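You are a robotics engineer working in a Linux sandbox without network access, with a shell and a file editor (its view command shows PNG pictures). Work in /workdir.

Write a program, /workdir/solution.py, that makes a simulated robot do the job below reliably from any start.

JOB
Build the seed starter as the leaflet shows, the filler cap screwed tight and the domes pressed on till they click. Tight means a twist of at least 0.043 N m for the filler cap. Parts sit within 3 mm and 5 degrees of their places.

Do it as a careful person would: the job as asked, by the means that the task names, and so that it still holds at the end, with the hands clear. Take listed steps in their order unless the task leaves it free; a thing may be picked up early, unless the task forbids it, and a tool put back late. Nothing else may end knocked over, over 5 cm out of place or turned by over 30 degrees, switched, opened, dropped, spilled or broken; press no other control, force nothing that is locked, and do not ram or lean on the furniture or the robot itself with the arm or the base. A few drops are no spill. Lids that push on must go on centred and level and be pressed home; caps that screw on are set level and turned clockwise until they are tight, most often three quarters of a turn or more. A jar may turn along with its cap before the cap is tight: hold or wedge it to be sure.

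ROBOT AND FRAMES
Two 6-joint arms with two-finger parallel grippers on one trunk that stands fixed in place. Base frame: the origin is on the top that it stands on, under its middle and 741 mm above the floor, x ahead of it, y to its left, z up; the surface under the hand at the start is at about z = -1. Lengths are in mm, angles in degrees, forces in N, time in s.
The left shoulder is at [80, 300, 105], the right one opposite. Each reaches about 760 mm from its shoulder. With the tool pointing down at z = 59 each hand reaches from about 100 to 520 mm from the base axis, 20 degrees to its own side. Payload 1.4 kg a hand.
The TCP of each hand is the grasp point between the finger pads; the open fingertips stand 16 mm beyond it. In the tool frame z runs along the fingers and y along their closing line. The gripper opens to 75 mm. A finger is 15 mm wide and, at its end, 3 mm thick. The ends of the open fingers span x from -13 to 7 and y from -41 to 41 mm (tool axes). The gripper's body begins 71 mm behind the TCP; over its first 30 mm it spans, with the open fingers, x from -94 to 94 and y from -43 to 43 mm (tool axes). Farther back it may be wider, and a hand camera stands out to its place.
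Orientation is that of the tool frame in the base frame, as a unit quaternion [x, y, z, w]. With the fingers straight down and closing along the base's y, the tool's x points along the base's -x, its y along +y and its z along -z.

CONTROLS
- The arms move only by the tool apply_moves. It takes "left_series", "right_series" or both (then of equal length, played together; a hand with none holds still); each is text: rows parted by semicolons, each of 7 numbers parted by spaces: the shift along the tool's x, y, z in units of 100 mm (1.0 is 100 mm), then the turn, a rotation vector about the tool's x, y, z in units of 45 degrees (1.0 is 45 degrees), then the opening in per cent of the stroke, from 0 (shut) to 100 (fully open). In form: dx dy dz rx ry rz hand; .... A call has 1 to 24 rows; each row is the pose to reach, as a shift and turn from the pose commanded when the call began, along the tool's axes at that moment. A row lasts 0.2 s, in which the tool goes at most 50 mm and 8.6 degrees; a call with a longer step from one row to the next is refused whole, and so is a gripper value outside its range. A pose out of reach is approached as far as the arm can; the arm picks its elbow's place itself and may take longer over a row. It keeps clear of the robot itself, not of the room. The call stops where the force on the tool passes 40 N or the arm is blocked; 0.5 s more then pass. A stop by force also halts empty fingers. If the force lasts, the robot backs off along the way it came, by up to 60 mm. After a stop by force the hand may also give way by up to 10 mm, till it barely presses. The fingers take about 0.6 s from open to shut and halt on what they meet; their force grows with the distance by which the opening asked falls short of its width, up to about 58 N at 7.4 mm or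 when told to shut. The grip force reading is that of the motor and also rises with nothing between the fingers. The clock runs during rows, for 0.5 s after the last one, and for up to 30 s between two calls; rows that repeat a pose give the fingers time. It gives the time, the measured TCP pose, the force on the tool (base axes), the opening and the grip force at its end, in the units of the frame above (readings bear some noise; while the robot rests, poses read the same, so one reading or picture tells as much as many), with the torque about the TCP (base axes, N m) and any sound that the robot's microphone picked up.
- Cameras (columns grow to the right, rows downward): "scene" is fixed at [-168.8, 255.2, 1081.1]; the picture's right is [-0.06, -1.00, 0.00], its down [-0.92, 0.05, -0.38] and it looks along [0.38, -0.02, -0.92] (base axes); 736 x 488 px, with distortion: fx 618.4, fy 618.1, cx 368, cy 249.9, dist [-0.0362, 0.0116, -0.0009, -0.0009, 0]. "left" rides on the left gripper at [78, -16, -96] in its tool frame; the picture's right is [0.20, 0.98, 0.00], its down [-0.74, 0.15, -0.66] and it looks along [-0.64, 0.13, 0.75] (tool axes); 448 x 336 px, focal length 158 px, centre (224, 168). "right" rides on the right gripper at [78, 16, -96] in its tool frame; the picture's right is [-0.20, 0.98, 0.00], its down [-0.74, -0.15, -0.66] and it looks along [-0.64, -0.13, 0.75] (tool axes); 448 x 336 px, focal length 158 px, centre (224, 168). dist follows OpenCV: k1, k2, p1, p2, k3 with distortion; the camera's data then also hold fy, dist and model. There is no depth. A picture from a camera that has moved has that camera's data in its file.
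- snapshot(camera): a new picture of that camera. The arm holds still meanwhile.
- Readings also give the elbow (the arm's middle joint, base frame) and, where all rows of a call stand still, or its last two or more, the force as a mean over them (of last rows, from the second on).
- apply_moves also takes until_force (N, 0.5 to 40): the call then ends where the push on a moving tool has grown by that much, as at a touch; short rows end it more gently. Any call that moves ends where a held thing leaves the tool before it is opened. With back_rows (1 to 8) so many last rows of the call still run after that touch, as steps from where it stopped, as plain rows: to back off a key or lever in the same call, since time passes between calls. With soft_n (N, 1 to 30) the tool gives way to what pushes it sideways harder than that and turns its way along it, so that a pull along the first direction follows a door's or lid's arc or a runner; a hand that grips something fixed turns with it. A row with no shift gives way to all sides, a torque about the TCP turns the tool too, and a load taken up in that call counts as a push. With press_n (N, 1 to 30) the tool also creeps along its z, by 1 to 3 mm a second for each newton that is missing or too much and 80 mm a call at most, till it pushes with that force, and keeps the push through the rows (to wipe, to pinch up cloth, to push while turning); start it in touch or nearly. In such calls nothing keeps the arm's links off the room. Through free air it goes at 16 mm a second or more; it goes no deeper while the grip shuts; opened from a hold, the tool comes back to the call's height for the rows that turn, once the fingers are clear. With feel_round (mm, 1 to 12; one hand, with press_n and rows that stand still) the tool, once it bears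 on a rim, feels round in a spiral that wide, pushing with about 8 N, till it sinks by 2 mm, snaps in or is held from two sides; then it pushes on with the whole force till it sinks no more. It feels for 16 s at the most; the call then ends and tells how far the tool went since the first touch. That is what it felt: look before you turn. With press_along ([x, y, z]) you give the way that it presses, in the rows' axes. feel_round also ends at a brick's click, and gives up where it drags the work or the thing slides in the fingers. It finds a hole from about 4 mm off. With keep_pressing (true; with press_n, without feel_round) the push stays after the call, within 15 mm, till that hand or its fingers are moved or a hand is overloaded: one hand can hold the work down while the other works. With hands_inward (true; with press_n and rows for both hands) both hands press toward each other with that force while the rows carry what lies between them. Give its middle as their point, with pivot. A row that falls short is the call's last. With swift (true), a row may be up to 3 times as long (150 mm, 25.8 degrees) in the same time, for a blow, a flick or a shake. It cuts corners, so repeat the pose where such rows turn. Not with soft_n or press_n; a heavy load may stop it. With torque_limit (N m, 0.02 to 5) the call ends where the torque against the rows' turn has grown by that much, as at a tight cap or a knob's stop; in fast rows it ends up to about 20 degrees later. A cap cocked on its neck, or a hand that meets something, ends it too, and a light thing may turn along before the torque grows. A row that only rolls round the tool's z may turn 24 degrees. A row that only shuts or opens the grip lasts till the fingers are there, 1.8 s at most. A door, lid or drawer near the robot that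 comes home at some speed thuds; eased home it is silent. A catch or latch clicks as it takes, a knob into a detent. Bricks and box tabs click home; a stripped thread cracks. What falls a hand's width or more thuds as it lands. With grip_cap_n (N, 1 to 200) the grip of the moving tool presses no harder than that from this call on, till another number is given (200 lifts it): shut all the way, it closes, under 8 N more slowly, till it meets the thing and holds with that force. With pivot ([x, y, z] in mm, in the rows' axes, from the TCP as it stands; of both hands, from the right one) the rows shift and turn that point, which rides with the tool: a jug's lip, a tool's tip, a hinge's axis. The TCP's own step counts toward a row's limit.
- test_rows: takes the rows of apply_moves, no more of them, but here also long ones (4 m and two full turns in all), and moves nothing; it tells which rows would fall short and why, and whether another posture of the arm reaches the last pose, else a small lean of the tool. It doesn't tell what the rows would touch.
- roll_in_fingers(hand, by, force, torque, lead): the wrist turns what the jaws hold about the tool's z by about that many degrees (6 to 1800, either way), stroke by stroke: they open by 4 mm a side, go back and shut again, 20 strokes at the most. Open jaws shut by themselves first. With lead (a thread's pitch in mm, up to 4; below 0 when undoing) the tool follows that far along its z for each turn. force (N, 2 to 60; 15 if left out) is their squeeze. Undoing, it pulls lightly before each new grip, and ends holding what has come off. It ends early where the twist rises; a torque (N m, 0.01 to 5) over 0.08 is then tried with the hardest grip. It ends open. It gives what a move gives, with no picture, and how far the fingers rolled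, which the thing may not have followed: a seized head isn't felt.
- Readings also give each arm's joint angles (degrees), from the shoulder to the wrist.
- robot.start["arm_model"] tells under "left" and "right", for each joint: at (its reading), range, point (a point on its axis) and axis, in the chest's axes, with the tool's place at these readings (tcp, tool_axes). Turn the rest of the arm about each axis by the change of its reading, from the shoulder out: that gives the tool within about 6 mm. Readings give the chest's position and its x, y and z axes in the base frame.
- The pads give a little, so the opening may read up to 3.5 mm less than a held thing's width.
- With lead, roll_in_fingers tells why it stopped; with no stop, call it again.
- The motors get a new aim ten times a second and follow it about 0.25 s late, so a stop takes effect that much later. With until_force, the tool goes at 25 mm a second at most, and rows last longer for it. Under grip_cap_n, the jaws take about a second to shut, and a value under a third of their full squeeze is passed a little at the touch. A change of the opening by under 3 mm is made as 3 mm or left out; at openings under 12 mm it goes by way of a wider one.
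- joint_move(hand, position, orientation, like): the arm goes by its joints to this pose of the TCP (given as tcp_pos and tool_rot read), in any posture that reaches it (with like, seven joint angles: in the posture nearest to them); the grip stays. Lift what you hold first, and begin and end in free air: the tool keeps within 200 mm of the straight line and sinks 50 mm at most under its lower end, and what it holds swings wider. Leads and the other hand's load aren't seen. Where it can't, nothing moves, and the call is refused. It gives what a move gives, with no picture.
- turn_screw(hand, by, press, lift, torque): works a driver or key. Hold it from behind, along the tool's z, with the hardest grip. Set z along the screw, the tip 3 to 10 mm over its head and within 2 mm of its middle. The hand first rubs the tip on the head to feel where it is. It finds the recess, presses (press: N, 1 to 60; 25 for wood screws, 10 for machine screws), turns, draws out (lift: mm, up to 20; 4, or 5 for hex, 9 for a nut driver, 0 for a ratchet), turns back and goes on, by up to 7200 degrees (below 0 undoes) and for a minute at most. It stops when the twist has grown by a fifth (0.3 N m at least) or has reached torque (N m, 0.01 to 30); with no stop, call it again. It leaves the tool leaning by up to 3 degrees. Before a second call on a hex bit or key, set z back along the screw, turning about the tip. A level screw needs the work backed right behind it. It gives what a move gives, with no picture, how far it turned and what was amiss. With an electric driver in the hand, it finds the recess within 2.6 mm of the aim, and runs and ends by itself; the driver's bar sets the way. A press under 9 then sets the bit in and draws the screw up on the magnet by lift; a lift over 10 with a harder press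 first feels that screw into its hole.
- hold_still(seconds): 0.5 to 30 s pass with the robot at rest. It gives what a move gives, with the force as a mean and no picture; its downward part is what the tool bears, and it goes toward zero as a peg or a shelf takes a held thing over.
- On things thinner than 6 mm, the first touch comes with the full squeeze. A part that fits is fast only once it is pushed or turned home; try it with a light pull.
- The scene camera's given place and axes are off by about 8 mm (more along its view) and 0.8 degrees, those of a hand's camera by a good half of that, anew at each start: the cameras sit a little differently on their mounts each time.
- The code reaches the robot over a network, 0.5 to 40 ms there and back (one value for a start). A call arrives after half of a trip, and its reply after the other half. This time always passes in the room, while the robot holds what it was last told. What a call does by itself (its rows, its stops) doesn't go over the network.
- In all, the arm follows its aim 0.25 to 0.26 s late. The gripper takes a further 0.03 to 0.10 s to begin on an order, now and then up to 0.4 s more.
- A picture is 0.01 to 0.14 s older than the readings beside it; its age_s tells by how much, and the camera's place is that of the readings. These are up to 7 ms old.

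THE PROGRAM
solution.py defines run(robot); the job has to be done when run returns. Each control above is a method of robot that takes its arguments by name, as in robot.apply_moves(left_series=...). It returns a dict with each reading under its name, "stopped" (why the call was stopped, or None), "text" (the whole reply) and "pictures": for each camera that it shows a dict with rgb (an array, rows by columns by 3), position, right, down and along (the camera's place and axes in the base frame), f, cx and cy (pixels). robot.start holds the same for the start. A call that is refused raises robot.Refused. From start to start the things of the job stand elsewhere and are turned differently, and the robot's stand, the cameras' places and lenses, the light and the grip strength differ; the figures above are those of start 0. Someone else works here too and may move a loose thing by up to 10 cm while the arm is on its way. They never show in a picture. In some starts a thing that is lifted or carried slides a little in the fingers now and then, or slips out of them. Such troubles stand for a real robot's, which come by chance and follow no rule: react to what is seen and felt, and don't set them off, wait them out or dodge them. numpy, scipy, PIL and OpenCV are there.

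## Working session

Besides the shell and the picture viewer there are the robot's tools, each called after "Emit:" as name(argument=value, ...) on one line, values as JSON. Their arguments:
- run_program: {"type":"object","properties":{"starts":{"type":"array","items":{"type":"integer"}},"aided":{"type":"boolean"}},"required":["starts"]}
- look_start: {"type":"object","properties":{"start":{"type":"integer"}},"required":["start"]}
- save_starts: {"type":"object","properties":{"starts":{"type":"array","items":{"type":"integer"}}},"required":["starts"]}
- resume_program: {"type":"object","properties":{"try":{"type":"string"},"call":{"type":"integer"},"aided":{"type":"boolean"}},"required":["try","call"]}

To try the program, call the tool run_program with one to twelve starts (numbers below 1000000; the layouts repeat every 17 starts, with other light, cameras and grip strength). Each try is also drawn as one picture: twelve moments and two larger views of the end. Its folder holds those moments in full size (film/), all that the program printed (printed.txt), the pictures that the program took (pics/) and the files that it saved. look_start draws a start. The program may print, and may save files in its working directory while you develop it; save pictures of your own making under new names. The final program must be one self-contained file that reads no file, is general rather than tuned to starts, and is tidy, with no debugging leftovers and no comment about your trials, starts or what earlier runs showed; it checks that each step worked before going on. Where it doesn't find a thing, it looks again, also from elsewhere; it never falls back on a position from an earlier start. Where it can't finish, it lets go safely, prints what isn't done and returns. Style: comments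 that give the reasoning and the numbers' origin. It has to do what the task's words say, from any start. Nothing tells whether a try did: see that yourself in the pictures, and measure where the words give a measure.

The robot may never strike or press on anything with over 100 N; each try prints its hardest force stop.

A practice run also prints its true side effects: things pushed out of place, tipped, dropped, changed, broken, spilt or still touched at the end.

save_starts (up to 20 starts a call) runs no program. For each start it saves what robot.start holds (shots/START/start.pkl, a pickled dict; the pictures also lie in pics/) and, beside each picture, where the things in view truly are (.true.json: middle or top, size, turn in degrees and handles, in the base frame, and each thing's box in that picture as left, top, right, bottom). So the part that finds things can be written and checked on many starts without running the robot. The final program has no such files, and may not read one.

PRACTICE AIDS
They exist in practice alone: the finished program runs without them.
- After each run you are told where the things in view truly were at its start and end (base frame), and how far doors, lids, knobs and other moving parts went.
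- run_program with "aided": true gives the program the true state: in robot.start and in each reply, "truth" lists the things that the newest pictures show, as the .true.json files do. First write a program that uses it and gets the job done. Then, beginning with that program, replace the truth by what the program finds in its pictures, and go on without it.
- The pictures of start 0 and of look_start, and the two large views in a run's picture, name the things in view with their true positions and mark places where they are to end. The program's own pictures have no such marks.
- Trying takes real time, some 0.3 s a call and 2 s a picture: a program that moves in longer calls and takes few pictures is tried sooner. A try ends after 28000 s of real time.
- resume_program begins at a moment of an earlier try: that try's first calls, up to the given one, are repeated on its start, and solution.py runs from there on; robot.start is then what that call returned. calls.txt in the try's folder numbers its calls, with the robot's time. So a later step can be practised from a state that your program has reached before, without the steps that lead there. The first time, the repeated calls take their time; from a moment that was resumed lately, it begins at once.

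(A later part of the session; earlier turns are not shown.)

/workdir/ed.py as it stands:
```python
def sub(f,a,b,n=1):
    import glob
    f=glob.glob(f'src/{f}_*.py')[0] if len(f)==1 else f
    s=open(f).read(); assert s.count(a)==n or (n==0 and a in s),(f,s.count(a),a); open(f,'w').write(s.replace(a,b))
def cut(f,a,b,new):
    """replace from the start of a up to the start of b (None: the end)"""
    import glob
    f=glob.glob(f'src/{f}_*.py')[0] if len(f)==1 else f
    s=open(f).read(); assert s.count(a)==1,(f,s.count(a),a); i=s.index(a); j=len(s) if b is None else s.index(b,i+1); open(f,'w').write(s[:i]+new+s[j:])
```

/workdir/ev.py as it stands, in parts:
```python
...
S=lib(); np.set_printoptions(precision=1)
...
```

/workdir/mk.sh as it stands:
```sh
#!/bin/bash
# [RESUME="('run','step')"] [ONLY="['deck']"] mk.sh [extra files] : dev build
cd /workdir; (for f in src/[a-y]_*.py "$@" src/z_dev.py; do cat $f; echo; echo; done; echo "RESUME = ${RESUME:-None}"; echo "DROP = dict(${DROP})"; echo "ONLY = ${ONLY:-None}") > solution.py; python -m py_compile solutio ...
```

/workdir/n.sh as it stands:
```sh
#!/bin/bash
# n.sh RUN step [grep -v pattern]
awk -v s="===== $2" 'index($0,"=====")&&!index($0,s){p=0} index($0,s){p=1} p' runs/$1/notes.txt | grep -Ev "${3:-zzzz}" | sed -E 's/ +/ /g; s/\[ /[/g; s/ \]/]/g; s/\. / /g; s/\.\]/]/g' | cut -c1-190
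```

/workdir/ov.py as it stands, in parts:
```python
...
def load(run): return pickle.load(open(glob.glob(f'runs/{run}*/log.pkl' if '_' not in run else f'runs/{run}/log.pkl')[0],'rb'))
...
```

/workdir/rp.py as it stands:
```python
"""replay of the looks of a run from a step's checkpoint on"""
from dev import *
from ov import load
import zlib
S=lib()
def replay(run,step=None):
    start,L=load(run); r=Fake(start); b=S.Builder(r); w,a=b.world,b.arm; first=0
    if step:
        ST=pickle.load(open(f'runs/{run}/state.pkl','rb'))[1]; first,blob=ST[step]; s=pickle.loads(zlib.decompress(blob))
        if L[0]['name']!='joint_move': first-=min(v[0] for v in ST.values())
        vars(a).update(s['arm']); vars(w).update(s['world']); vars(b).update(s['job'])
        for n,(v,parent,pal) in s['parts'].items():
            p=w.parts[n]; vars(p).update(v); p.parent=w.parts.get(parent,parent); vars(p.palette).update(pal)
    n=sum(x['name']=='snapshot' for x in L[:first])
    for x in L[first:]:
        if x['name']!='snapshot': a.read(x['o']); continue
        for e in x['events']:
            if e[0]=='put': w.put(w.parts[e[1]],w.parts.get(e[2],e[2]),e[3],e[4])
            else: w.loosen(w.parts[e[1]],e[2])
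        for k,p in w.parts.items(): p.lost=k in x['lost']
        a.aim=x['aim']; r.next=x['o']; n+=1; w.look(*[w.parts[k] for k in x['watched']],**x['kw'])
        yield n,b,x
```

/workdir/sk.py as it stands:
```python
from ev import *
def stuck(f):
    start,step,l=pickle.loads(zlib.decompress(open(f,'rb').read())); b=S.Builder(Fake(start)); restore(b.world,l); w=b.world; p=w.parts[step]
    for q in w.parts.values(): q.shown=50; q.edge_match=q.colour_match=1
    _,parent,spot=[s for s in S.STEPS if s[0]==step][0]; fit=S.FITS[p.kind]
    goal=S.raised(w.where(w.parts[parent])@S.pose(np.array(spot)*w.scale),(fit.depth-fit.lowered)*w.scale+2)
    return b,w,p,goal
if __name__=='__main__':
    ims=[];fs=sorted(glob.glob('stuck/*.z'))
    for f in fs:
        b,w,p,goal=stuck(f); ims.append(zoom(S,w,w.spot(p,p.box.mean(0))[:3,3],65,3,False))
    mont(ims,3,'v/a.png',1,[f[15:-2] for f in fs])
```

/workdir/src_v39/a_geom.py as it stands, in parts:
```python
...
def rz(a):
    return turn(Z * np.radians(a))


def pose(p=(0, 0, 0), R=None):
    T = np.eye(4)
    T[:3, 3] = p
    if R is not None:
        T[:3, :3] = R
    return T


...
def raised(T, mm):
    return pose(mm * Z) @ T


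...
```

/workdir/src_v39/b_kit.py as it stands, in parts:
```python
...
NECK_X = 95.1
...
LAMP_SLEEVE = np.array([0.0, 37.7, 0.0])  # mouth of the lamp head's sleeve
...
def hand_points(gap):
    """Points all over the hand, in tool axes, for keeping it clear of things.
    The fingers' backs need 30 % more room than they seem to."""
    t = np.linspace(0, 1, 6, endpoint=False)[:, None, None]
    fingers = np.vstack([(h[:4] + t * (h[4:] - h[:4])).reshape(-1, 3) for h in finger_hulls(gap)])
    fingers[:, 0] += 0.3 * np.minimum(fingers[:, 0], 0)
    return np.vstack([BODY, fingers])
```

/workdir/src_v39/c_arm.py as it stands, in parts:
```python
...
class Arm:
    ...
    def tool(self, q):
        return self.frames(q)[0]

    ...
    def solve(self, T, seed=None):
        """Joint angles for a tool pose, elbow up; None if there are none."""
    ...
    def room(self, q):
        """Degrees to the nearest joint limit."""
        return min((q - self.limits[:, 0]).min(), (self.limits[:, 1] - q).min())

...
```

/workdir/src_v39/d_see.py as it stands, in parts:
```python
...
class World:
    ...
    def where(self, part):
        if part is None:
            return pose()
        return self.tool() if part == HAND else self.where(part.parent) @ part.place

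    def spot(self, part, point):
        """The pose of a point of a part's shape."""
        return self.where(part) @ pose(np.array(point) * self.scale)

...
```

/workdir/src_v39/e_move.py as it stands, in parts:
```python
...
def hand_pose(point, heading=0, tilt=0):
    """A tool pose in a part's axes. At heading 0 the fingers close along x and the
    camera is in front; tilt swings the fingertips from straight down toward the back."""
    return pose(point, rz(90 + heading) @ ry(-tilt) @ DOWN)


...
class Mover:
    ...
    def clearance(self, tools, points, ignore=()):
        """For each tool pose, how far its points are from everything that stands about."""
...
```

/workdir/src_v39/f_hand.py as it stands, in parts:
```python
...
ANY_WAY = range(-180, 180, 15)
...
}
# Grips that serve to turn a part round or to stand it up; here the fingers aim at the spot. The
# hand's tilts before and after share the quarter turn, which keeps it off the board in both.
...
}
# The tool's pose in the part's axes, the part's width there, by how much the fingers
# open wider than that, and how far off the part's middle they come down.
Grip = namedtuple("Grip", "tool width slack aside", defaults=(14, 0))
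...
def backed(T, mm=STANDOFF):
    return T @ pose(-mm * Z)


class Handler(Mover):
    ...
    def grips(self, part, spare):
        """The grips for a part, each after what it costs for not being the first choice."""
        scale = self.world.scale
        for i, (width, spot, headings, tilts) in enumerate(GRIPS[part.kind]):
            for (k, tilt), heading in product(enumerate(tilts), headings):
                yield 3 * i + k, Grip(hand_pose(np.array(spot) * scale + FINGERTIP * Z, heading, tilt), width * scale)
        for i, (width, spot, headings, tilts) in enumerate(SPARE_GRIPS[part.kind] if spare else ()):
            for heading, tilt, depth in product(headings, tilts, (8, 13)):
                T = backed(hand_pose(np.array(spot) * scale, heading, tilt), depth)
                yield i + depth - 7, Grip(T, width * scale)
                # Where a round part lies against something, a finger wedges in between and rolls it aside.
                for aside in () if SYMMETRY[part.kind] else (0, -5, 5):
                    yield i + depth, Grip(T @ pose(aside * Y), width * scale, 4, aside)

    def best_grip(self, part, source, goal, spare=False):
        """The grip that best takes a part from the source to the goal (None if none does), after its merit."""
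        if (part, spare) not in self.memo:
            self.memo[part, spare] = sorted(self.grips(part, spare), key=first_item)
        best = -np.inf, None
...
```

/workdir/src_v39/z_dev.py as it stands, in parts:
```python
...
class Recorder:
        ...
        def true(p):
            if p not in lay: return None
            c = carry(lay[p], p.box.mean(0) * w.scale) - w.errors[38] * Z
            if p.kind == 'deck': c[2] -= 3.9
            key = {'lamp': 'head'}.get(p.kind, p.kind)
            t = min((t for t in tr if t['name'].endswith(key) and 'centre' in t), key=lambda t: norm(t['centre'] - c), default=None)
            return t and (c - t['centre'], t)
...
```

View /workdir/runs/039_start37/film.png

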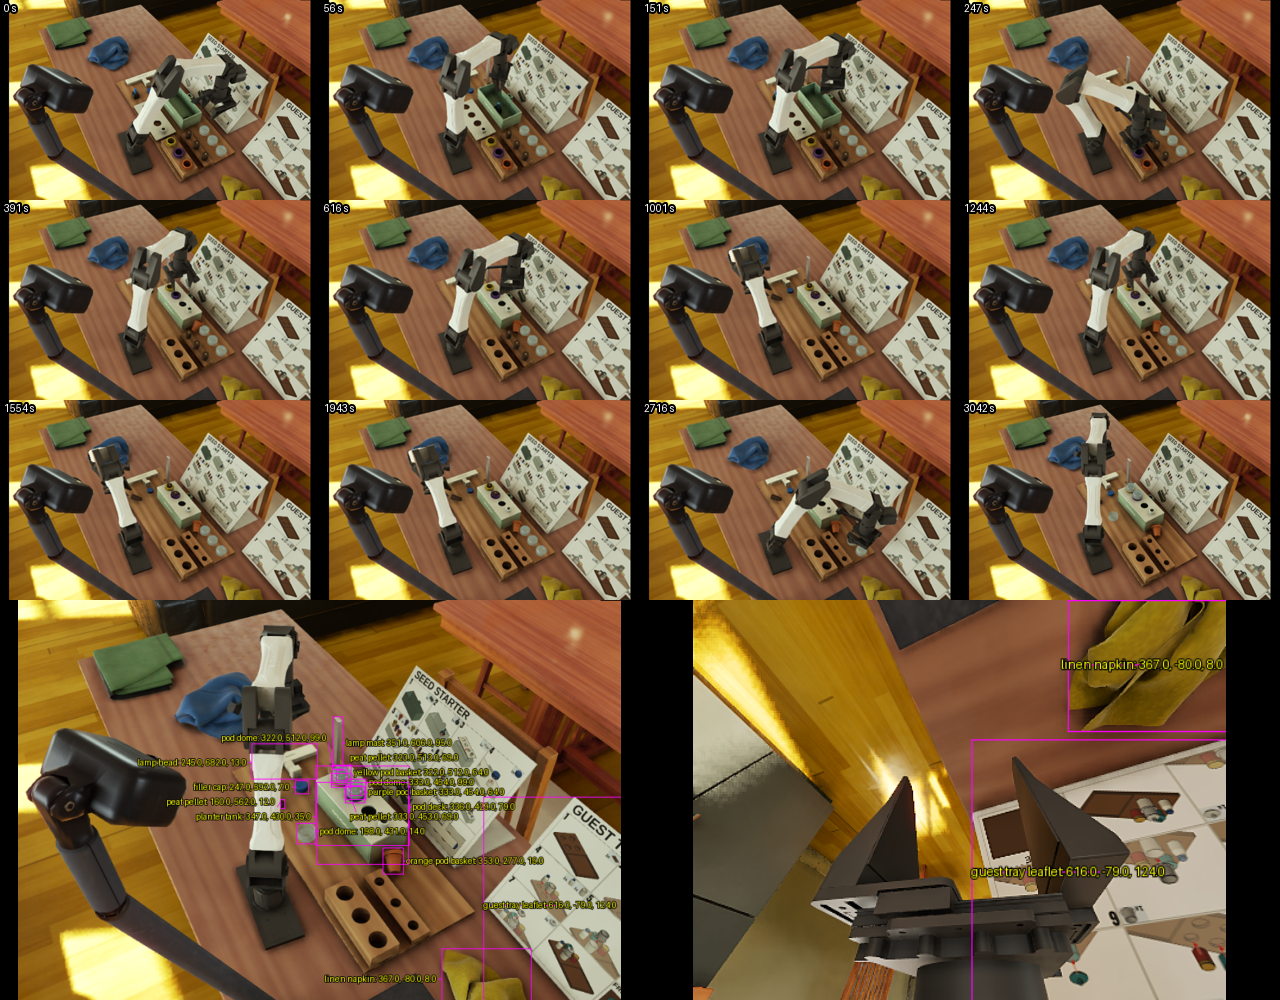

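```bash
cd /workdir && ./n.sh 039_start37 'orange basket' 'guess|settle' | cut -c1-170 | sed -n '12,75p'
```

```text
[183] EXTRA apply_moves {'heard': 'thud'}
[184] orange basket: let fall for practice
[186] ===== orange basket call 186
[188] look#60 0.79
[188] sighted 0 board [355.3 292.8 18.9] 71 106 True
[190] look#61 0.80
[190] sighted 1 board [352 292.1 27.7] 46 81 False
[193] look#62 0.79
[193] sighted 2 board [352 292 27.5] 46 118 False
[195] look#63 0.82 | err [-2.5 -0.5 0.6] true 362 298 26 tilt 43 yaw -4
[195] at deck 239.12 0.91 0.78
[198] look#64 0.82 | err [-2.6 -0.1 -0] true 362 298 26 tilt 43 yaw -4
[198] at deck 335.01 0.92 0.80
[198] turn round 18.37 [184.3 353.2] -83.66 0.00 [-6.9 -4 52] 38.00
[200] look#65 0.81 | err [-2.7 -0.4 0.5] true 362 298 26 tilt 43 yaw -4
[200] at orange basket 142.31 0.72 0.74
[202] look#66 0.78 | err [-2.5 -0.4 0.3] true 362 298 26 tilt 43 yaw -4
[202] at orange basket 145.37 0.64 0.72
[207] orange basket: the fingers have closed to 42 mm, not 47 mm
[209] ===== orange basket call 209
[213] realign board 0.85 1.12 1.17 [-1.1 3 0.2 -0.1 -0.1 -0.9]
[213] look#67 0.82 | err [-3.1 2.9 8.5] true 361 297 18 tilt 74 yaw -17
[213] at deck 240.12 0.88 0.79
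[216] realign board 0.83 1.05 1.06 [-0.9 2.3 0.4 0.2 -0.1 0.1]
[216] look#68 0.80 orange basket:26/0.31/0.05 | err [-2.4 2.1 8.6] true 361 297 18 tilt 74 yaw -17
[216] at deck 339.07 0.89 0.79
[216] turn round 17.49 [175.8 429.5] -83.69 0.03 [-8.1 -4.7 50.8] 46.00
[219] look#69 0.74 orange basket:149/0.27/0.73 | err [-2.1 1.9 8.5] true 361 297 18 tilt 74 yaw -17
[219] at orange basket 149.46 0.27 0.73
[219] orange basket: the orange basket is not where it was
[221] ===== orange basket call 221
[224] look#70 0.85 tank:162/0.86/0.33
[224] sighted 0 board [352.1 291.8 18.9] 71 138 True
[226] look#71 0.79
[226] sighted 1 board [352.2 292.4 19] 71 141 True
[229] look#72 0.83 | err [-2 1.2 -0.1] true 361 297 18 tilt 74 yaw -17
[229] at deck 244.49 0.91 0.79
[232] look#73 0.80 | err [-1.9 1.1 -0.1] true 361 297 18 tilt 74 yaw -17
[232] at deck 350.26 0.89 0.77
[232] orange basket: there is no way to take the orange basket
[234] ===== orange basket call 234
[236] look#74 0.84
[236] sighted 0 board [351.8 292.1 18.9] 71 140 True
[238] look#75 0.80
[238] sighted 1 board [352.3 292.2 18.9] 71 141 True
[241] look#76 0.84 | err [-1.8 0.9 -0.1] true 361 297 18 tilt 74 yaw -17
[241] at deck 241.41 0.91 0.79
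[244] look#77 0.81 | err [-1.8 1 -0.1] true 361 297 18 tilt 74 yaw -17
[244] at deck 346.86 0.90 0.77
[244] orange basket: there is no way to take the orange basket
[246] ===== orange basket call 246
[248] look#78 0.85
[248] sighted 0 board [352.3 291.5 18.9] 71 140 True
[250] look#79 0.79
[250] sighted 1 board [352.2 292.6 18.9] 71 140 True
[253] look#80 0.83 | err [-1.7 0.4 -0.1] true 361 297 18 tilt 74 yaw -17
[253] at deck 242.85 0.90 0.79
[256] look#81 0.80 | err [-1.7 0.5 -0.2] true 361 297 18 tilt 74 yaw -17
[256] at deck 345.21 0.90 0.77
[256] orange basket: there is no way to take the orange basket
[258] ===== orange basket call 258
[260] look#82 0.85
[260] sighted 0 board [352.3 291.8 18.9] 71 139 True
[262] look#83 0.79
```

```bash
cd /workdir && ./n.sh 039_start38 'pump' 'guess|settle' | cut -c1-170 | sed -n '8,40p'; echo; ./n.sh 039_start38 'pellet 2' 'guess|settle' | cut -c1-170 | sed -n '10,30p'; echo; ./n.sh 039_start37 'dome 1' 'guess|settle' | cut -c1-170 | head -30
```

```text
[23] in hand [0.1 -1.6 0.2 -0 0 -0.1] 11.90
[23] dropping pump 0.56
[25] EXTRA apply_moves {'heard': 'thud'}
[26] pump: let fall for practice
[28] ===== pump call 28
[30] look#11 0.84
[32] look#12 0.86
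[32] sighted 0 tank [420.6 369.1 19.5] 89 -113 True
[35] look#13 0.84
[35] sighted 1 tank [420.4 368.4 19.5] 89 -113 True
[38] look#14 0.84 | err [1 0.5 -0.8] true 422 370 24 tilt 90 yaw -31
[38] at tank 395.26 0.86 0.91
[41] look#15 0.81 | err [1 0.3 -0.8] true 422 370 24 tilt 90 yaw -31
[41] at tank 485.05 0.80 0.91
[41] pump: there is no way to take the pump
[43] ===== pump call 43
[45] look#16 0.86
[47] look#17 0.85
[47] sighted 0 tank [418.9 367.6 19.5] 89 -114 True
[50] look#18 0.84
[50] sighted 1 tank [419.5 367.4 19.5] 89 -114 True
[53] look#19 0.85 | err [0.9 0.1 -0.7] true 422 370 24 tilt 90 yaw -31
[53] at tank 391.59 0.87 0.92
[56] look#20 0.80 | err [1 0.1 -0.7] true 422 370 24 tilt 90 yaw -31
[56] at tank 484.32 0.79 0.91
[56] pump: there is no way to take the pump
[58] ===== pump call 58
[60] look#21 0.85
[62] look#22 0.85
[62] sighted 0 tank [417.7 366.3 22.3] 90 40 True
[65] look#23 0.84
[65] sighted 1 tank [419.3 367.2 19.5] 90 -114 True
[68] look#24 0.84 | err [0.6 -0.3 -0.6] true 422 370 24 tilt 90 yaw -31

[311] pellet 2: let fall for practice
[313] ===== pellet 2 call 313
[315] look#98 0.86
[315] sighted 0 board [462.5 132.3 -2] 74 -163 False
[317] look#99 0.80
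[317] sighted 1 board [466.3 128 -8.2] 88 -98 False
[320] look#100 0.84
[320] sighted 2 board [466.3 128.6 -8.5] 92 -68 False
[323] look#101 0.86 | err [-22 -146.2 -12.3] true 492 277 7 tilt 84 yaw -6
[323] at deck 174.47 0.98 0.70
[326] look#102 0.86 | err [-22 -146.2 -12.3] true 492 277 7 tilt 84 yaw -6
[326] at deck 248.67 0.96 0.76
[326] pellet 2: there is no way to take the pellet 2
[328] ===== pellet 2 call 328
[330] look#103 0.88 tank:76/0.87/0.33
[330] sighted 0 board [469.5 131.9 -12.2] 93 -79 False
[332] look#104 0.83
[332] sighted 1 board [466.7 128.3 -9.9] 92 -81 False
[335] look#105 0.85
[335] sighted 2 board [480.2 216.7 -17.2] 97 69 False
[338] look#106 0.79

[833] ===== dome 1 call 833
[833] turn round 38.27 [150.3 655.6] -83.65 0.14 [-4.5 2.6 21.2] 10.00
[836] look#247 0.71 tank:75/0.25/0.06 | err [-2.6 1 0.2] true 392 269 14 tilt 0 yaw -81
[836] at dome 1 32.60 0.89 0.77
[838] look#248 0.72 tank:72/0.17/0.05 | err [-2.5 0.9 0.3] true 392 269 14 tilt 0 yaw -81
[838] at dome 1 30.83 0.91 0.78
[841] dome 1: the fingers have closed to 34 mm, not 46 mm
[843] ===== dome 1 call 843
[845] look#249 0.65 orange basket:106/0.26/0.50 | err [-8.4 -7.5 -6.9] true 390 271 24 tilt 31 yaw -86
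[845] sighted 0 board [336.3 440.1 35.7] 0 -1 True
[847] look#250 0.69 orange basket:71/0.31/0.01 | err [-8.4 -7.4 -6.9] true 390 271 24 tilt 31 yaw -86
[847] sighted 1 board [336.6 440.3 35.6] 0 -1 True
[850] look#251 0.83 | err [-0.8 -2.2 -9.2] true 390 271 24 tilt 31 yaw -86
[850] at deck 242.25 0.91 0.85
[853] look#252 0.79 | err [-1 -2.5 -9.2] true 390 271 24 tilt 31 yaw -86
[853] at deck 344.07 0.86 0.84
[853] turn round 37.55 [150.5 655.2] -83.65 0.07 [-0.4 -0.2 26.3] 2.00
[855] look#253 0.67 tank:56/0.74/0.11 orange basket:143/0.26/0.71 | err [-0.9 -2.2 -9.2] true 390 271 24 tilt 31 yaw -86
[855] at dome 1 38.57 0.74 0.82
[857] look#254 0.64 tank:59/0.73/0.10 orange basket:148/0.25/0.73 | err [-0.8 -2.1 -9.2] true 390 271 24 tilt 31 yaw -86
[857] at dome 1 39.89 0.72 0.82
[861] realign dome 1 0.26 0.00 0.78 [6.6 -8 -5.5 -0.8 -0.6 1.1]
[861] look#255 0.63 dome 1:42/0.48/0.76 tank:61/0.74/0.10 orange basket:146/0.26/0.72 | err [-0.1 -4.2 -7.9] true 390 273 48 tilt 32 yaw -87
[861] in hand [-2.3 -1.4 -0.1 -0.2 0.3 -0] 45.70
[864] realign board 0.84 1.09 1.10 [2 2.2 -0.8 0.3 -0 0.4]
[864] look#256 0.79 dome 1:42/0.60/0.72 | err [3.5 8.3 -7.7] true 153 652 37 tilt 32 yaw 48
[868] grip 41.00 [-75.9 32.8 86.2 61.5 91.3 5.2]
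[870] realign dome 1 0.13 0.19 1.16 [-0.7 -17.7 -0.1 -0.2 0.2 -3.4]
[870] look#257 0.83 | err [1.8 2.5 -0.4] true 154 635 14 tilt 0 yaw 48
[870] at dome 1 56.17 0.84 0.70
```

```bash
cd /workdir && grep -l "slipped from" runs/*/notes.txt | while read f; do echo "$f: $(grep 'slipped from' $f | head -3 | tr '\n' ' ')"; done | cut -c1-200; ls runs | grep -E '^0(2[0-9]|3[0-9])' | tr '\n' ' '; free -g; df -h /workdir | tail -1
```

```text
runs/022_start29/notes.txt: [49] deck: it has slipped from the fingers 
runs/023_start32/notes.txt: [56] deck: it has slipped from the fingers 
runs/025_start41/notes.txt: [48] deck: it has slipped from the fingers 
runs/027_start46/notes.txt: [209] orange basket: it has slipped from the fingers 
runs/027_start52/notes.txt: [175] purple basket: it has slipped from the fingers 
runs/035_start59/notes.txt: [69] deck: it has slipped from the fingers 
runs/035_start62/notes.txt: [273] pellet 1: it has slipped from the fingers 
runs/035_start63/notes.txt: [216] purple basket: it has slipped from the fingers 
runs/035_start64/notes.txt: [70] deck: it has slipped from the fingers 
runs/038_start39/notes.txt: [770] pellet 3: it has slipped from the fingers [836] pellet 3: it has slipped from the fingers 
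020_start20 020_start23 020_start4 020_start5 021_start22 021_start24 021_start25 021_start26 021_start27 021_start28 022_start24 022_start26 022_start27 022_start29 022_start30 022_start31 022_start32 022_start33 023_start26 023_start27 023_start29 023_start32 024_start34 024_start35 025_start36 025_start37 025_start38 025_start39 025_start40 025_start41 025_start42 025_start45 026_start44 026_start47 027_start43 027_start44 027_start46 027_start48 027_start49 027_start50 027_start51 027_start52 028_start52 029_start52 030_start52 031_start52 032_start52 033_start52 034_start52 035_start53 035_start54 035_start55 035_start56 035_start57 035_start58 035_start59 035_start60 035_start61 035_start62 035_start63 035_start64 036_start63 037_start63 038_start36 038_start37 038_start38 038_start39 039_start37 039_start38                total        used        free      shared  buff/cache   available
Mem:               3           0           3           0           0           3
Swap:              0           0           0
/dev/vda        252G  8.6G   73G  11% /
```

```bash
cd /workdir && (dmesg 2>/dev/null | tail -5); cat sk3.py; cat sk2.py; ls stuck
```

```text
"""planner on made-up poses"""
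from sk import *
for a in sys.argv[1:]:
    name,x,y,R=a.split(':')
    b,w,p,goal=stuck('stuck/038_start37_dome2.z'); print('==',a,flush=True)
    for n in ('orange basket','pellet 2','pellet 3','pump'): w.parts[n].parent=w.parts['tank']; w.parts[n].place=S.pose()
    p=w.parts[name]; p.parent=w.board; p.place=w.resting(p,np.array([float(x),float(y),0]),eval(R,vars(S)))
    for k in range(3):
        t=time.time(); b.memo.clear()
        if b.grip_for(p,w.where(p),goal)[1]: print('  direct'); break
        try: g,spot=b.way_round(p,goal)
        except S.Trouble as e: print('  ',e,round(time.time()-t)); break
        T=w.where(p)@g.tool; U=b.best_turn(p,spot,g)[1]@g.tool
        print('  ',g[2:],g.tool[:3,3],'hand tilt',round(180-S.tilt_of(T)),'->',round(180-S.tilt_of(U)),b.solve(T).round(),b.solve(U).round(),'part',round(S.tilt_of(spot)),b.clearance([T,U],S.hand_points(60),[p]),round(time.time()-t),'s',flush=True)
        p.parent,p.place=w.board,S.inv(w.where(w.board))@spot
from sk import *
for f in sys.argv[1:]:
    b,w,p,goal=stuck(f); print('==',f[6:],flush=True)
    for k in range(3):
        t=time.time(); b.memo.clear()
        if b.grip_for(p,w.where(p),goal)[1]: print('  direct'); break
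        try: g,spot=b.way_round(p,goal)
        except S.Trouble as e: print('  ',e,round(time.time()-t)); break
        T=w.where(p)@g.tool
        print('  ',g[1:],g.tool[:3,3],'hand tilt',round(180-S.tilt_of(T)),'->',round(180-S.tilt_of(spot@g.tool)),b.solve(T).round(),b.solve(b.best_turn(p,spot,g)[1]@g.tool).round(),'part',round(S.tilt_of(spot)),round(time.time()-t),'s',flush=True)
        p.parent,p.place=w.board,S.inv(w.where(w.board))@spot
038_start36_orangebasket.z
038_start37_dome2.z
038_start37_orangebasket.z
038_start37_pellet2.z
038_start37_pump.z
038_start38_deck.z
038_start38_pellet2.z
038_start39_orangebasket.z
038_start39_pump.z
```

```bash
cd /workdir && cat sk.py; export OMP_NUM_THREADS=1 OPENBLAS_NUM_THREADS=1; sed -i "s/round(time.time()-t),'s',flush=True)/round(time.time()-t),'s',len(b.memo),__import__('resource').getrusage(0).ru_maxrss\/\/1024,'MB',flush=True)/" sk3.py sk2.py; (timeout 550 python sk3.py 'pellet 2:0:-130:ry(180)' > /tmp/a.txt 2>&1 &  timeout 550 python sk3.py 'pellet 2:0:-130:ry(86)' 'dome 2:245:30:ry(180)' > /tmp/b.txt 2>&1; wait); cat /tmp/a.txt /tmp/b.txt
```

```text
from ev import *
def stuck(f):
    start,step,l=pickle.loads(zlib.decompress(open(f,'rb').read())); b=S.Builder(Fake(start)); restore(b.world,l); w=b.world; p=w.parts[step]
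    for q in w.parts.values(): q.shown=50; q.edge_match=q.colour_match=1
    _,parent,spot=[s for s in S.STEPS if s[0]==step][0]; fit=S.FITS[p.kind]
    goal=S.raised(w.where(w.parts[parent])@S.pose(np.array(spot)*w.scale),(fit.depth-fit.lowered)*w.scale+2)
    return b,w,p,goal
if __name__=='__main__':
    ims=[];fs=sorted(glob.glob('stuck/*.z'))
    for f in fs:
        b,w,p,goal=stuck(f); ims.append(zoom(S,w,w.spot(p,p.box.mean(0))[:3,3],65,3,False))
    mont(ims,3,'v/a.png',1,[f[15:-2] for f in fs])
== pellet 2:0:-130:ry(180)
   (14, 0) [ 7.8 -7.8  6.4] hand tilt 58 -> 36 [-89.  23. 131.  70.  49.  35.] [-45. -25. 152.  30. 118.  44.] part 86 [3.7 4.4] 59 s 21278 129 MB
   (14, 0) [-6.8  0.  46. ] hand tilt 28 -> 58 [-74.  32.  99.  75.  81.  20.] [-68.  -2. 145. -20.  89.  -2.] part 0 [4.1 3.1] 11 s 3821 129 MB
  direct
== pellet 2:0:-130:ry(86)
   (14, 0) [-6.8  0.  46. ] hand tilt 28 -> 58 [  5. -14. 153.  48. 117. -78.] [-68.  -2. 145. -20.  89.  -2.] part 0 [4.1 3.1] 4 s 1427 115 MB
  direct
== dome 2:245:30:ry(180)
   (14, 0) [-5.  -2.9  1.1] hand tilt 46 -> 44 [ 34.  24. 104.  63. 134. 104.] [-71.  32. 111.  79.  74.  20.] part 90 [5.3 8.7] 124 s 36590 151 MB
   (14, 0) [-6.1  0.  18.4] hand tilt 40 -> 50 [  6. -14. 158.  48. 129. -74.] [-80. -17. 156.  -5.  69. -21.] part 0 [12.9  0.9] 12 s 4850 151 MB
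  direct
```

```bash
cd /workdir && cat stuck.py ed.py; cat ev.py | head -60; ls eps
```

```text
"""save the planner's state at the first 'no way to take' of a step: stuck.py RUN:step ..."""
from rp import *
import re
os.makedirs('stuck',exist_ok=True)
def dump(w):
    return dict(errors=w.errors.copy(),parts={n:(getattr(p.parent,'name',p.parent),p.place.copy(),p.lost,p.palette.own.astype('f4'),p.palette.other.astype('f4')) for n,p in w.parts.items()},
      q=w.arm.q.copy(),aim=w.arm.aim.copy(),gap=w.arm.gap,camera=w.view.camera,hidden=w.view.hidden)
for a in sys.argv[1:]:
    run,_,step=a.partition(':'); t=open(f'runs/{run}/notes.txt').read(); t=t[:t.index(f'{step}: there is no way')]
    last=int(re.findall(r'look#(\d+)',t)[-1])
    for n,b,x in replay(run,step):
        if n==last: break
    open(f'stuck/{run}_{step.replace(" ","")}.z','wb').write(zlib.compress(pickle.dumps((load(run)[0],step,dict(pic=x['o']['pictures']['left'],**dump(b.world))))))
    print(run,step,last,b.world.parts[step].lost)
def sub(f,a,b,n=1):
    import glob
    f=glob.glob(f'src/{f}_*.py')[0] if len(f)==1 else f
    s=open(f).read(); assert s.count(a)==n or (n==0 and a in s),(f,s.count(a),a); open(f,'w').write(s.replace(a,b))
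def cut(f,a,b,new):
    """replace from the start of a up to the start of b (None: the end)"""
    import glob
    f=glob.glob(f'src/{f}_*.py')[0] if len(f)==1 else f
    s=open(f).read(); assert s.count(a)==1,(f,s.count(a),a); i=s.index(a); j=len(s) if b is None else s.index(b,i+1); open(f,'w').write(s[:i]+new+s[j:])
"""evaluate seek on the stored episodes: single against accumulated views"""
from dev import *
import zlib,time
S=lib(); np.set_printoptions(precision=1)
def restore(w,l):
    w.errors=l['errors'].copy(); a=w.arm; a.q,a.aim,a.gap=l['q'],l['aim'],l['gap']
    for n,(par,place,lost,own,other) in l['parts'].items():
        p=w.parts[n]; p.parent=w.parts.get(par,par); p.place=place.copy(); p.lost=lost; p.palette.own=own.astype(float); p.palette.other=other.astype(float)
    v=w.view=S.View(l['pic']); v.camera,v.hidden=l['camera'],l['hidden']
def likely(w,part):
    L=[S.Sighting(part.parent,part.place,False)]
    L+=[S.Sighting(w.board,S.pose(np.array(spot[:3])*w.scale,S.rz(spot[3])),True) for _,kind,_,spot in S.PACKING if kind==part.kind]
    L+=[S.Sighting(w.parts[parent],S.pose(np.array(seat)*w.scale),False) for name,parent,seat in S.STEPS if w.parts[name].kind==part.kind]
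    return L
def err(w,part,s,l,known):
    if s is None: return 'None'
    T=w.where(s.parent)@s.place; tr=l['truth']
    def true(p,T):
        c=S.carry(T,p.box.mean(0)*w.scale)-w.errors[38]*S.Z
        if p.kind=='deck': c[2]-=3.9
        cand=[t for t in known.values() if t['name'].endswith({'lamp':'head'}.get(p.kind,p.kind)) and 'centre' in t]
        t=min(cand,key=lambda t:S.norm(t['centre']-c),default=None)
        return t and (c-t['centre'],t)
    ref=true(w.parts['tank'],w.where(w.parts['tank'])); r=true(part,T)
    if not r: return '?'
    e=r[0]-(ref[0] if ref else 0)
    return f"e{S.norm(e):5.1f} tilt {S.tilt_of(T):3.0f}/{r[1]['tilt']:3d} {'F' if s.flat else 'n'} {w.last_score[0]:.2f} {np.round(w.last_score[1],2).tolist()}"
if __name__=='__main__':
  for f in sys.argv[1:]:
    start,out=pickle.loads(zlib.decompress(open(f,'rb').read())); b=S.Builder(Fake(start)); w=b.world
    for e in out:
        part=w.parts[e['name']]; views=[]; latest=[]; lat1=[]; L=None
        known={}
        for l in e['looks'][::-1]:
            if l['lost']: known.update({t['name']:t for t in l['truth'] if t['name'] not in known})
        print('==',f,e['name'])
        for l in e['looks']:
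            restore(w,l)
            if part.parent==S.HAND: break
            if L is None: L=likely(w,part); keep=part.parent,part.place
            part.parent,part.place=keep; part.lost=True
            s1=w.seek(part,L+lat1); a=err(w,part,s1,l,known); lat1=[s1] if s1 else lat1
            t=time.time(); s=w.seek(part,L+latest,views[-2:]) if views else s1; 
            print(l['n'],'L' if l['lost'] else ' ',a,' | ',err(w,part,s,l,known) if views else '',f'{time.time()-t:.0f}s',flush=True)
            views=views+[w.view] if s else []; latest=[s] if s else latest
023_start32.z
024_start34.z
024_start35.z
025_start41.z
027_start43.z
027_start46.z
027_start52.z
029_start52.z
030_start52.z
031_start52.z
032_start52.z
033_start52.z
035_start59.z
035_start62.z
035_start63.z
035_start64.z
```

```bash
cd /workdir && export OMP_NUM_THREADS=1 OPENBLAS_NUM_THREADS=1; (timeout 500 python stuck.py '039_start37:orange basket' > /tmp/a.txt 2>&1 & timeout 500 python stuck.py 039_start38:pump '039_start38:pellet 2' > /tmp/b.txt 2>&1; wait); cat /tmp/a.txt /tmp/b.txt; python sk.py
```

```text
039_start37 orange basket 73 False
039_start38 pump 15 False
039_start38 pellet 2 102 False
```

View /workdir/v/a.png

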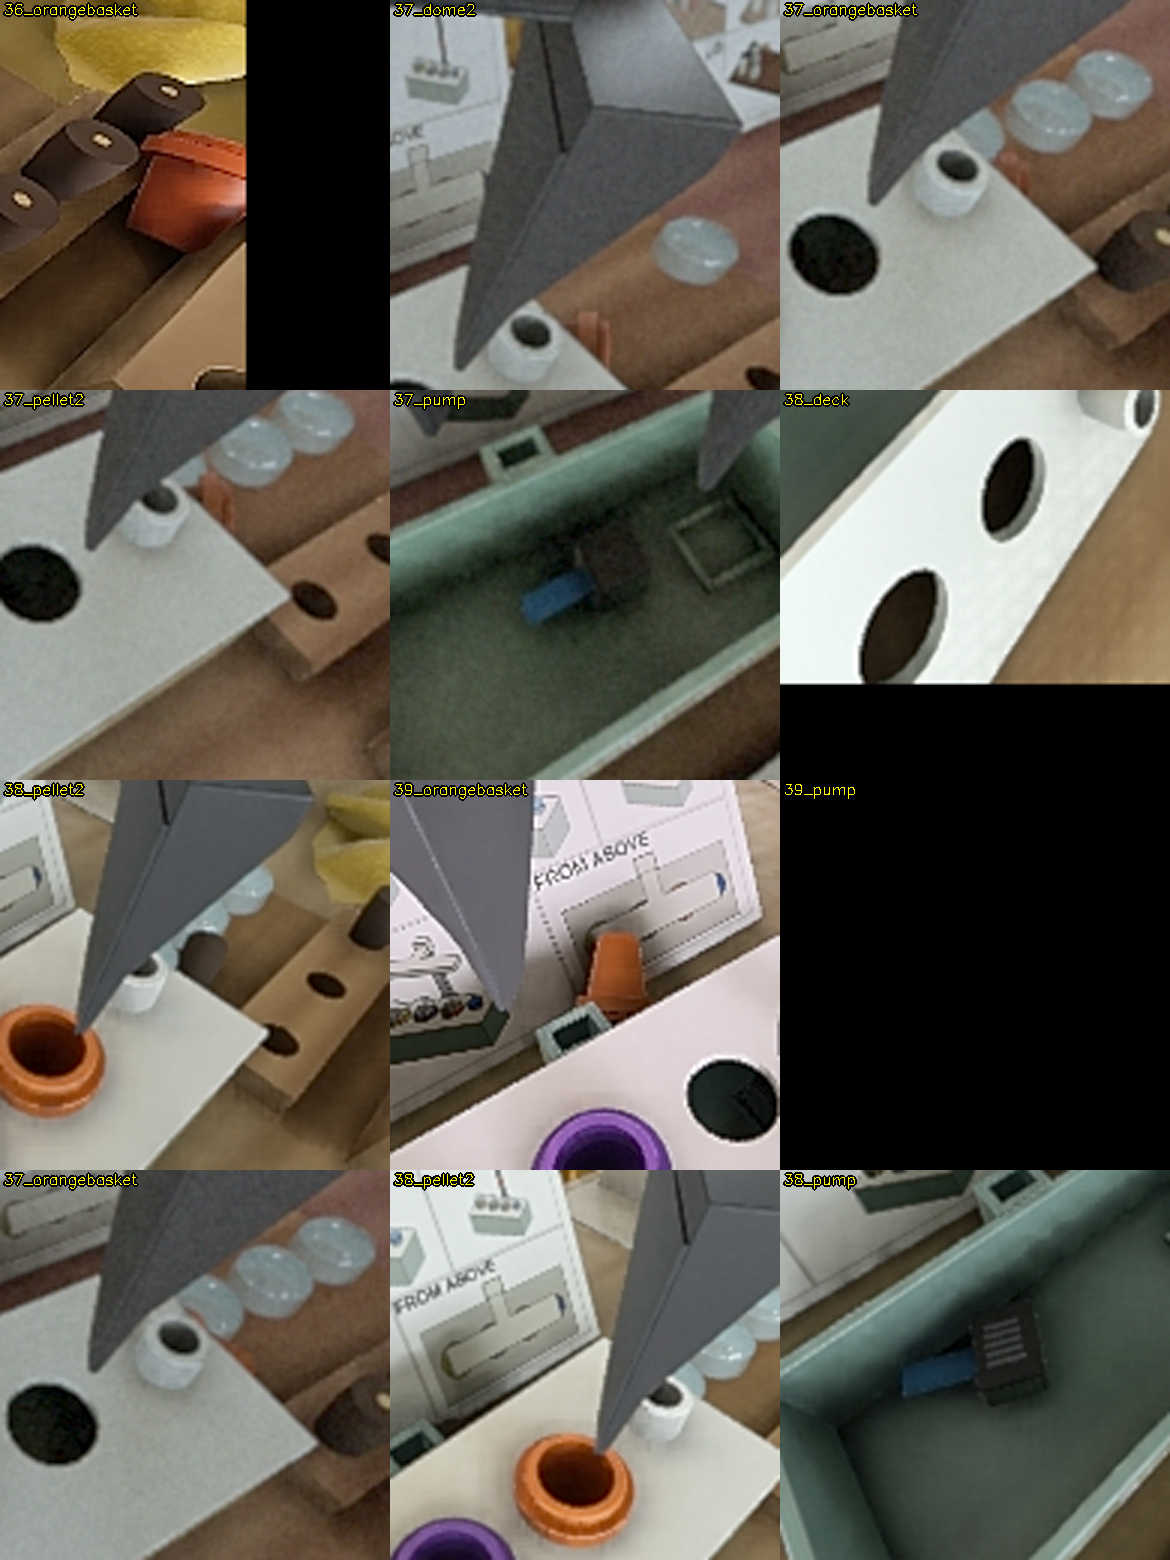

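```bash
cd /workdir && cat > /tmp/e.py <<'E'
from ed import *
cut('f','# Grips that serve to turn a part round','# The tool\'s pose in the part\'s axes','''# Grips that serve to turn a part round, to get it out of a corner or to stand it up; here the fingers aim
# at the spot. The hand's tilts before and after share the quarter turn, which keeps it off the board in both.
ANY_TILT = range(-142, 143, 8)
SQUARELY = (-106, -98, -90, -82, -74, 74, 82, 90, 98, 106)
SPARE_GRIPS = {
    "pump": [(12.8, (0, 0, 48), ANY_WAY, range(-110, 111, 8)),
             (34.6, (0, 0, 15), (0, 180), ANY_TILT), (29, (0, 0, 15), (-90, 90), ANY_TILT)],
    "deck": [(26, (NECK_X, 0, 22), ANY_WAY, (0, 15, -15))],
    "cap": [(35, (0, 0, z), ANY_WAY, ANY_TILT) for z in (11, 5)],
    "basket": [(50, (0, 0, 44), ANY_WAY, ANY_TILT), (30, (0, 0, 18), ANY_WAY, SQUARELY)],
    "pellet": [(width, (0, 0, z), ANY_WAY, ANY_TILT) for width, z in ((28.3, 44), (28.3, 52), (24, 14))],
    "dome": [(49, (0, 0, z), ANY_WAY, ANY_TILT) for z in (14, 7)],
    "mast": [(20, (0, 0, 146), (0, 180), ANY_TILT), (12, (0, 0, 146), (-90, 90), ANY_TILT)],
    "lamp": [(38.6, (x, -29.6, 11), (-90, 90), (0, 12)) for x in (-32, 32)]
            + [(29, LAMP_SLEEVE + 16 * Z, (0, 180), (-20, 0, 20))],
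}
# These can also be taken by their ends, so far apart, when they lie on their side.
END_TO_END = {"basket": 55.1, "pellet": 58.2, "cap": 15.5, "dome": 31}
''')
sub('f','''                    yield i + depth, Grip(T @ pose(aside * Y), width * scale, 4, aside)
''','''                    yield i + depth, Grip(T @ pose(aside * Y), width * scale, 4, aside)
        if spare and (length := END_TO_END.get(part.kind, 0) * scale):
            for heading, roll, slack in product(ANY_WAY, (-90, 90), (14, 6)):
                T = backed(hand_pose(length / 2 * Z, heading, 90), 10) @ pose(R=rz(roll))
                yield 20 - slack, Grip(T, length, slack)
''')
E
PYTHONPATH=. python /tmp/e.py && ./mk.sh && export OMP_NUM_THREADS=1 OPENBLAS_NUM_THREADS=1; sed -i "s/print('==',f\[6:\],flush=True)/L=S.inv(w.where(w.board))@w.where(p); print('==',f[6:],S.carry(L,p.box.mean(0)*w.scale)\/w.scale,L[:3,2].round(2),flush=True)/" sk2.py; (timeout 570 python sk2.py stuck/039* stuck/038_start39* > /tmp/a.txt 2>&1 &  timeout 570 python sk2.py stuck/038_start3[678]*[^k].z > /tmp/b.txt 2>&1; wait); cat /tmp/a.txt /tmp/b.txt
```

```text
Traceback (most recent call last):
  File "/workdir/sk2.py", line 1, in <module>
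    from sk import *
  File "/workdir/sk.py", line 1, in <module>
    from ev import *
  File "/workdir/ev.py", line 2, in <module>
    from dev import *
  File "/workdir/dev.py", line 3, in <module>
    from mont import mont
  File "/workdir/mont.py", line 2, in <module>
    if os.path.exists("v/a.png"): os.remove("v/a.png")
                                  ~~~~~~~~~^^^^^^^^^^^
FileNotFoundError: [Errno 2] No such file or directory: 'v/a.png'
== 038_start36_orangebasket.z [ 295.2 -100.1   29.7] [0.7 0.3 0.7]
   (np.float64(50.03234020071006), 4, 5) [-5.6  3.7 50.7] hand tilt 27 -> 34 [ 49.  25.  97.  71. 113.  20.] [-72.   7. 118.  21.  95.   5.] part 0 5 s 2498 112 MB
  direct
== 038_start37_dome2.z [306.5 121.4   5.9] [ 0.  0. -1.]
   there is no way to take the dome 2 6
== 038_start37_orangebasket.z [153.4  10.4  19.9] [ 0.7 -0.7  0.3]
   (np.float64(47.42443401913648), 4, 5) [-9.  -2.8 52. ] hand tilt 36 -> 38 [ 18.   7. 121.  49. 125.  58.] [-54.  14. 126.  76.  74.  23.] part 0 3 s 1372 129 MB
  direct
== 038_start37_pellet2.z [138.4 -22.   13.9] [ 0.1 -1.   0.2]
   there is no way to take the pellet 2 9
== 038_start37_pump.z [ 7.5 12.4 22.5] [-1.  0.  0.]
   (np.float64(12.164009609132707), 14, 0) [-7.7  2.1 45.6] hand tilt 15 -> 15 [-38.   8. 122.  39.  83.  58.] [-84.   4. 125.  38.  83.  58.] part 90 11 s 3679 132 MB
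   (np.float64(12.164009609132707), 14, 0) [-6.8  0.  49.9] hand tilt 32 -> 58 [-92.  35.  95.  72.  67.  45.] [-95.  20. 108.  50.  33. -88.] part 0 2 s 629 132 MB
  direct
== 038_start38_pellet2.z [202.6   2.9  12.1] [1.  0.3 0.1]
   (np.float64(28.179281708576795), 4, -5) [-7.9 -5.  42.7] hand tilt 12 -> 12 [ 34.  23. 100.  49.  81. -45.] [-46.   6. 121.  41.  89.  -7.] part 86 33 s 11699 139 MB
   (np.float64(28.179281708576795), 14, 0) [-6.8  0.  48.1] hand tilt 28 -> 58 [-44.  45.  78.  86.  93.  -5.] [-56. -16. 154. -16.  89.  -2.] part 0 9 s 2969 139 MB
  direct
```

```bash
cd /workdir && export OMP_NUM_THREADS=1 OPENBLAS_NUM_THREADS=1; timeout 570 python sk2.py stuck/039* stuck/038_start39* 2>&1 | sed 's/np.float64//'
```

```text
== 039_start37_orangebasket.z [149.8   6.8  19.8] [-0.8  0.6  0.3]
   ((28.46847085647537), 4, 0) [-7.4 -2.  19.3] hand tilt 14 -> 14 [  14.   18.  110.   66.   95. -102.] [-84.  33.  86.  59.  77.  17.] part 72 5 s 1703 112 MB
   ((47.44745142745895), 14, 0) [-4.8  1.3 48.1] hand tilt 36 -> 38 [-64.   8. 122.  24. 117.  17.] [-87.  43.  79.  74.  56.  64.] part 0 5 s 1908 113 MB
  direct
== 039_start38_pellet2.z [178.  100.9  -8.6] [-1.  -0.  -0.1]
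   there is no way to take the pellet 2 9
== 039_start38_pump.z [-56.   28.6  19.7] [-0.9  0.4  0. ]
   there is no way to take the pump 1
== 038_start39_orangebasket.z [ 40.9 144.7  10.9] [ 0.7 -0.6  0.3]
   there is no way to take the orange basket 3
== 038_start39_pump.z [  40.7 -249.5    8.3] [-0. -1.  0.]
   there is no way to take the pump 1
```

```bash
cd /workdir && export OMP_NUM_THREADS=1 OPENBLAS_NUM_THREADS=1; cat > /tmp/q.py <<'E'
from sk import *
for f in sys.argv[1:]:
    b,w,p,goal=stuck(f); src=w.where(p); rows=[]
    for c,g in b.grips(p,True):
        T=src@g.tool
        if T[2,2]>-0.45 or abs(T[2,1])>0.55: continue
        cl=b.clearance([T,S.raised(T,8),S.backed(T)],S.hand_points(g.width+g.slack),[p]).min()
        rows.append((cl,g,T))
    rows.sort(key=lambda r:-r[0]); print(f)
    for cl,g,T in rows[:8]:
        q=b.solve(T); print(round(cl,1),np.round(g[1:],1),g.tool[:3,3],T[2,:3].round(2).tolist(),q,b.room(q))
E
PYTHONPATH=.:$PYTHONPATH python /tmp/q.py stuck/038_start37_pellet2.z stuck/039_start38_pump.z; python - <<'E'
import json,glob
for f in sorted(glob.glob('/workdir/shots/*/pics/*scene*.true.json'))[:3]+sorted(glob.glob('/workdir/shots/*/*scene*.true.json'))[:3]:
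    t=json.load(open(f)); t=t['things'] if isinstance(t,dict) else t
    for x in t:
        if 'leaflet' in x['name'] or 'tank' in x['name']: print({k:x[k] for k in x if k!='box'})
E
```

```text
stuck/038_start37_pellet2.z
-1.6 [26.8 14.   0. ] [-12.1  -3.2  52.9] [0.12, 0.2, -0.97] [  -5.9  -19.6  146.    46.5   79.6 -171. ] -54.06213050817939
-1.6 [26.8  4.  -5. ] [-10.8  -8.1  52.9] [0.12, 0.2, -0.97] [  -7.5  -19.6  146.2   46.5   79.4 -172.7] -55.69015712594657
-1.7 [26.8  4.  -5. ] [-13.1  -1.8  53.8] [-0.16, -0.44, -0.88] [-18.2  -1.9 133.1  40.1  64.    2.5] 36.29616174190321
-1.7 [26.8  4.   0. ] [-8.1 -4.7 58.4] [-0.5, -0.44, -0.74] [-19.1 -26.6 156.5  15.6  66.9  12.6] 11.623688594435976
-1.7 [26.8  4.  -5. ] [-6.1 -6.8 51.5] [0.12, 0.2, -0.97] [  -7.2  -18.8  147.    45.    79.4 -172.3] -55.382832085636096
-1.7 [26.8  4.   0. ] [-11.1  -6.4  43.6] [-0.03, 0.44, -0.9] [ -19.3   -6.9  138.9   53.1   64.2 -184.6] -67.64848824920836
-1.8 [26.8  4.  -5. ] [-7.7 -5.  43.9] [0.12, -0.06, -0.99] [   4.9  -14.4  143.3   46.6   94.8 -164.5] -47.49029592363365
-1.8 [26.8  4.  -5. ] [-7.7 -5.  51.5] [0.12, -0.06, -0.99] [   5.6  -16.3  144.3   47.6   94.9 -163.8] -46.81988223781684
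stuck/039_start38_pump.z
-1.3 [12.8 14.   0. ] [ 6.2 10.8 44.3] [-0.24, -0.5, -0.83] [-23.1   7.6 125.8  15.9  77.3  44. ] 46.29346114086928
-1.7 [12.8 14.   0. ] [ 0.   7.5 45.1] [0.34, -0.0, -0.94] [   1.    14.2  118.3   37.9  107.3 -121.3] -5.705002804416708
-1.7 [12.8 14.   0. ] [ 0.  12.2 43.4] [0.34, -0.0, -0.94] [   1.2   13.6  117.9   39.   107.4 -121.1] -5.427150917294853
-1.8 [12.8 14.   0. ] [ 2.   7.6 49.5] [-0.2, 0.26, -0.95] [ -16.9   18.8  105.8   55.    71.2 -139.1] -23.441121779827
-1.8 [12.8 14.   0. ] [ 0.  12.7 45.2] [0.21, -0.0, -0.98] [  -2.2   15.6  112.    46.5  100.2 -123.5] -7.842015628004091
-1.9 [34.5 14.   0. ] [ 0.  12.7 12.3] [0.21, -0.0, -0.98] [   2.9   12.4  116.    46.6  100.6 -118.3] -2.705454280092269
-2.0 [12.8 14.   0. ] [ 0.   7.8 46.2] [0.21, -0.0, -0.98] [  -2.3   16.1  112.6   45.4  100.1 -123.6] -7.996835132089046
-2.2 [12.8 14.   0. ] [-2.1  7.7 49. ] [0.13, 0.26, -0.96] [-14.9  51.6  56.9  88.4  95.2  46.2] -0.6609180757749016
{'name': 'planter tank', 'centre': [364.0, 316.0, 43.0], 'size': [239.0, 127.0, 72.0], 'yaw': -94.0, 'tilt': 0, 'foot_top_z': [8.0, 79.0]}
{'name': 'guest tray leaflet', 'centre': [527.0, -247.0, 132.0], 'size': [420.0, 193.0, 265.0], 'yaw': -94.0, 'tilt': 0, 'foot_top_z': [-1.0, 264.0]}
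{'name': 'planter tank', 'centre': [373.0, 429.0, 44.0], 'size': [244.0, 130.0, 73.0], 'yaw': -87.0, 'tilt': 0, 'foot_top_z': [8.0, 81.0]}
{'name': 'seed starter leaflet', 'centre': [588.0, 374.0, 132.0], 'size': [420.0, 193.0, 265.0], 'yaw': -87.0, 'tilt': 0, 'foot_top_z': [-1.0, 264.0]}
{'name': 'planter tank', 'centre': [343.0, 333.0, 36.0], 'size': [233.0, 124.0, 70.0], 'yaw': -90.0, 'tilt': 0, 'foot_top_z': [1.0, 71.0]}
{'name': 'seed starter leaflet', 'centre': [546.0, 336.0, 125.0], 'size': [420.0, 193.0, 265.0], 'yaw': -90.0, 'tilt': 0, 'foot_top_z': [-8.0, 258.0]}
{'name': 'guest tray leaflet', 'centre': [546.0, -219.0, 125.0], 'size': [420.0, 193.0, 265.0], 'yaw': -90.0, 'tilt': 0, 'foot_top_z': [-8.0, 258.0]}
```

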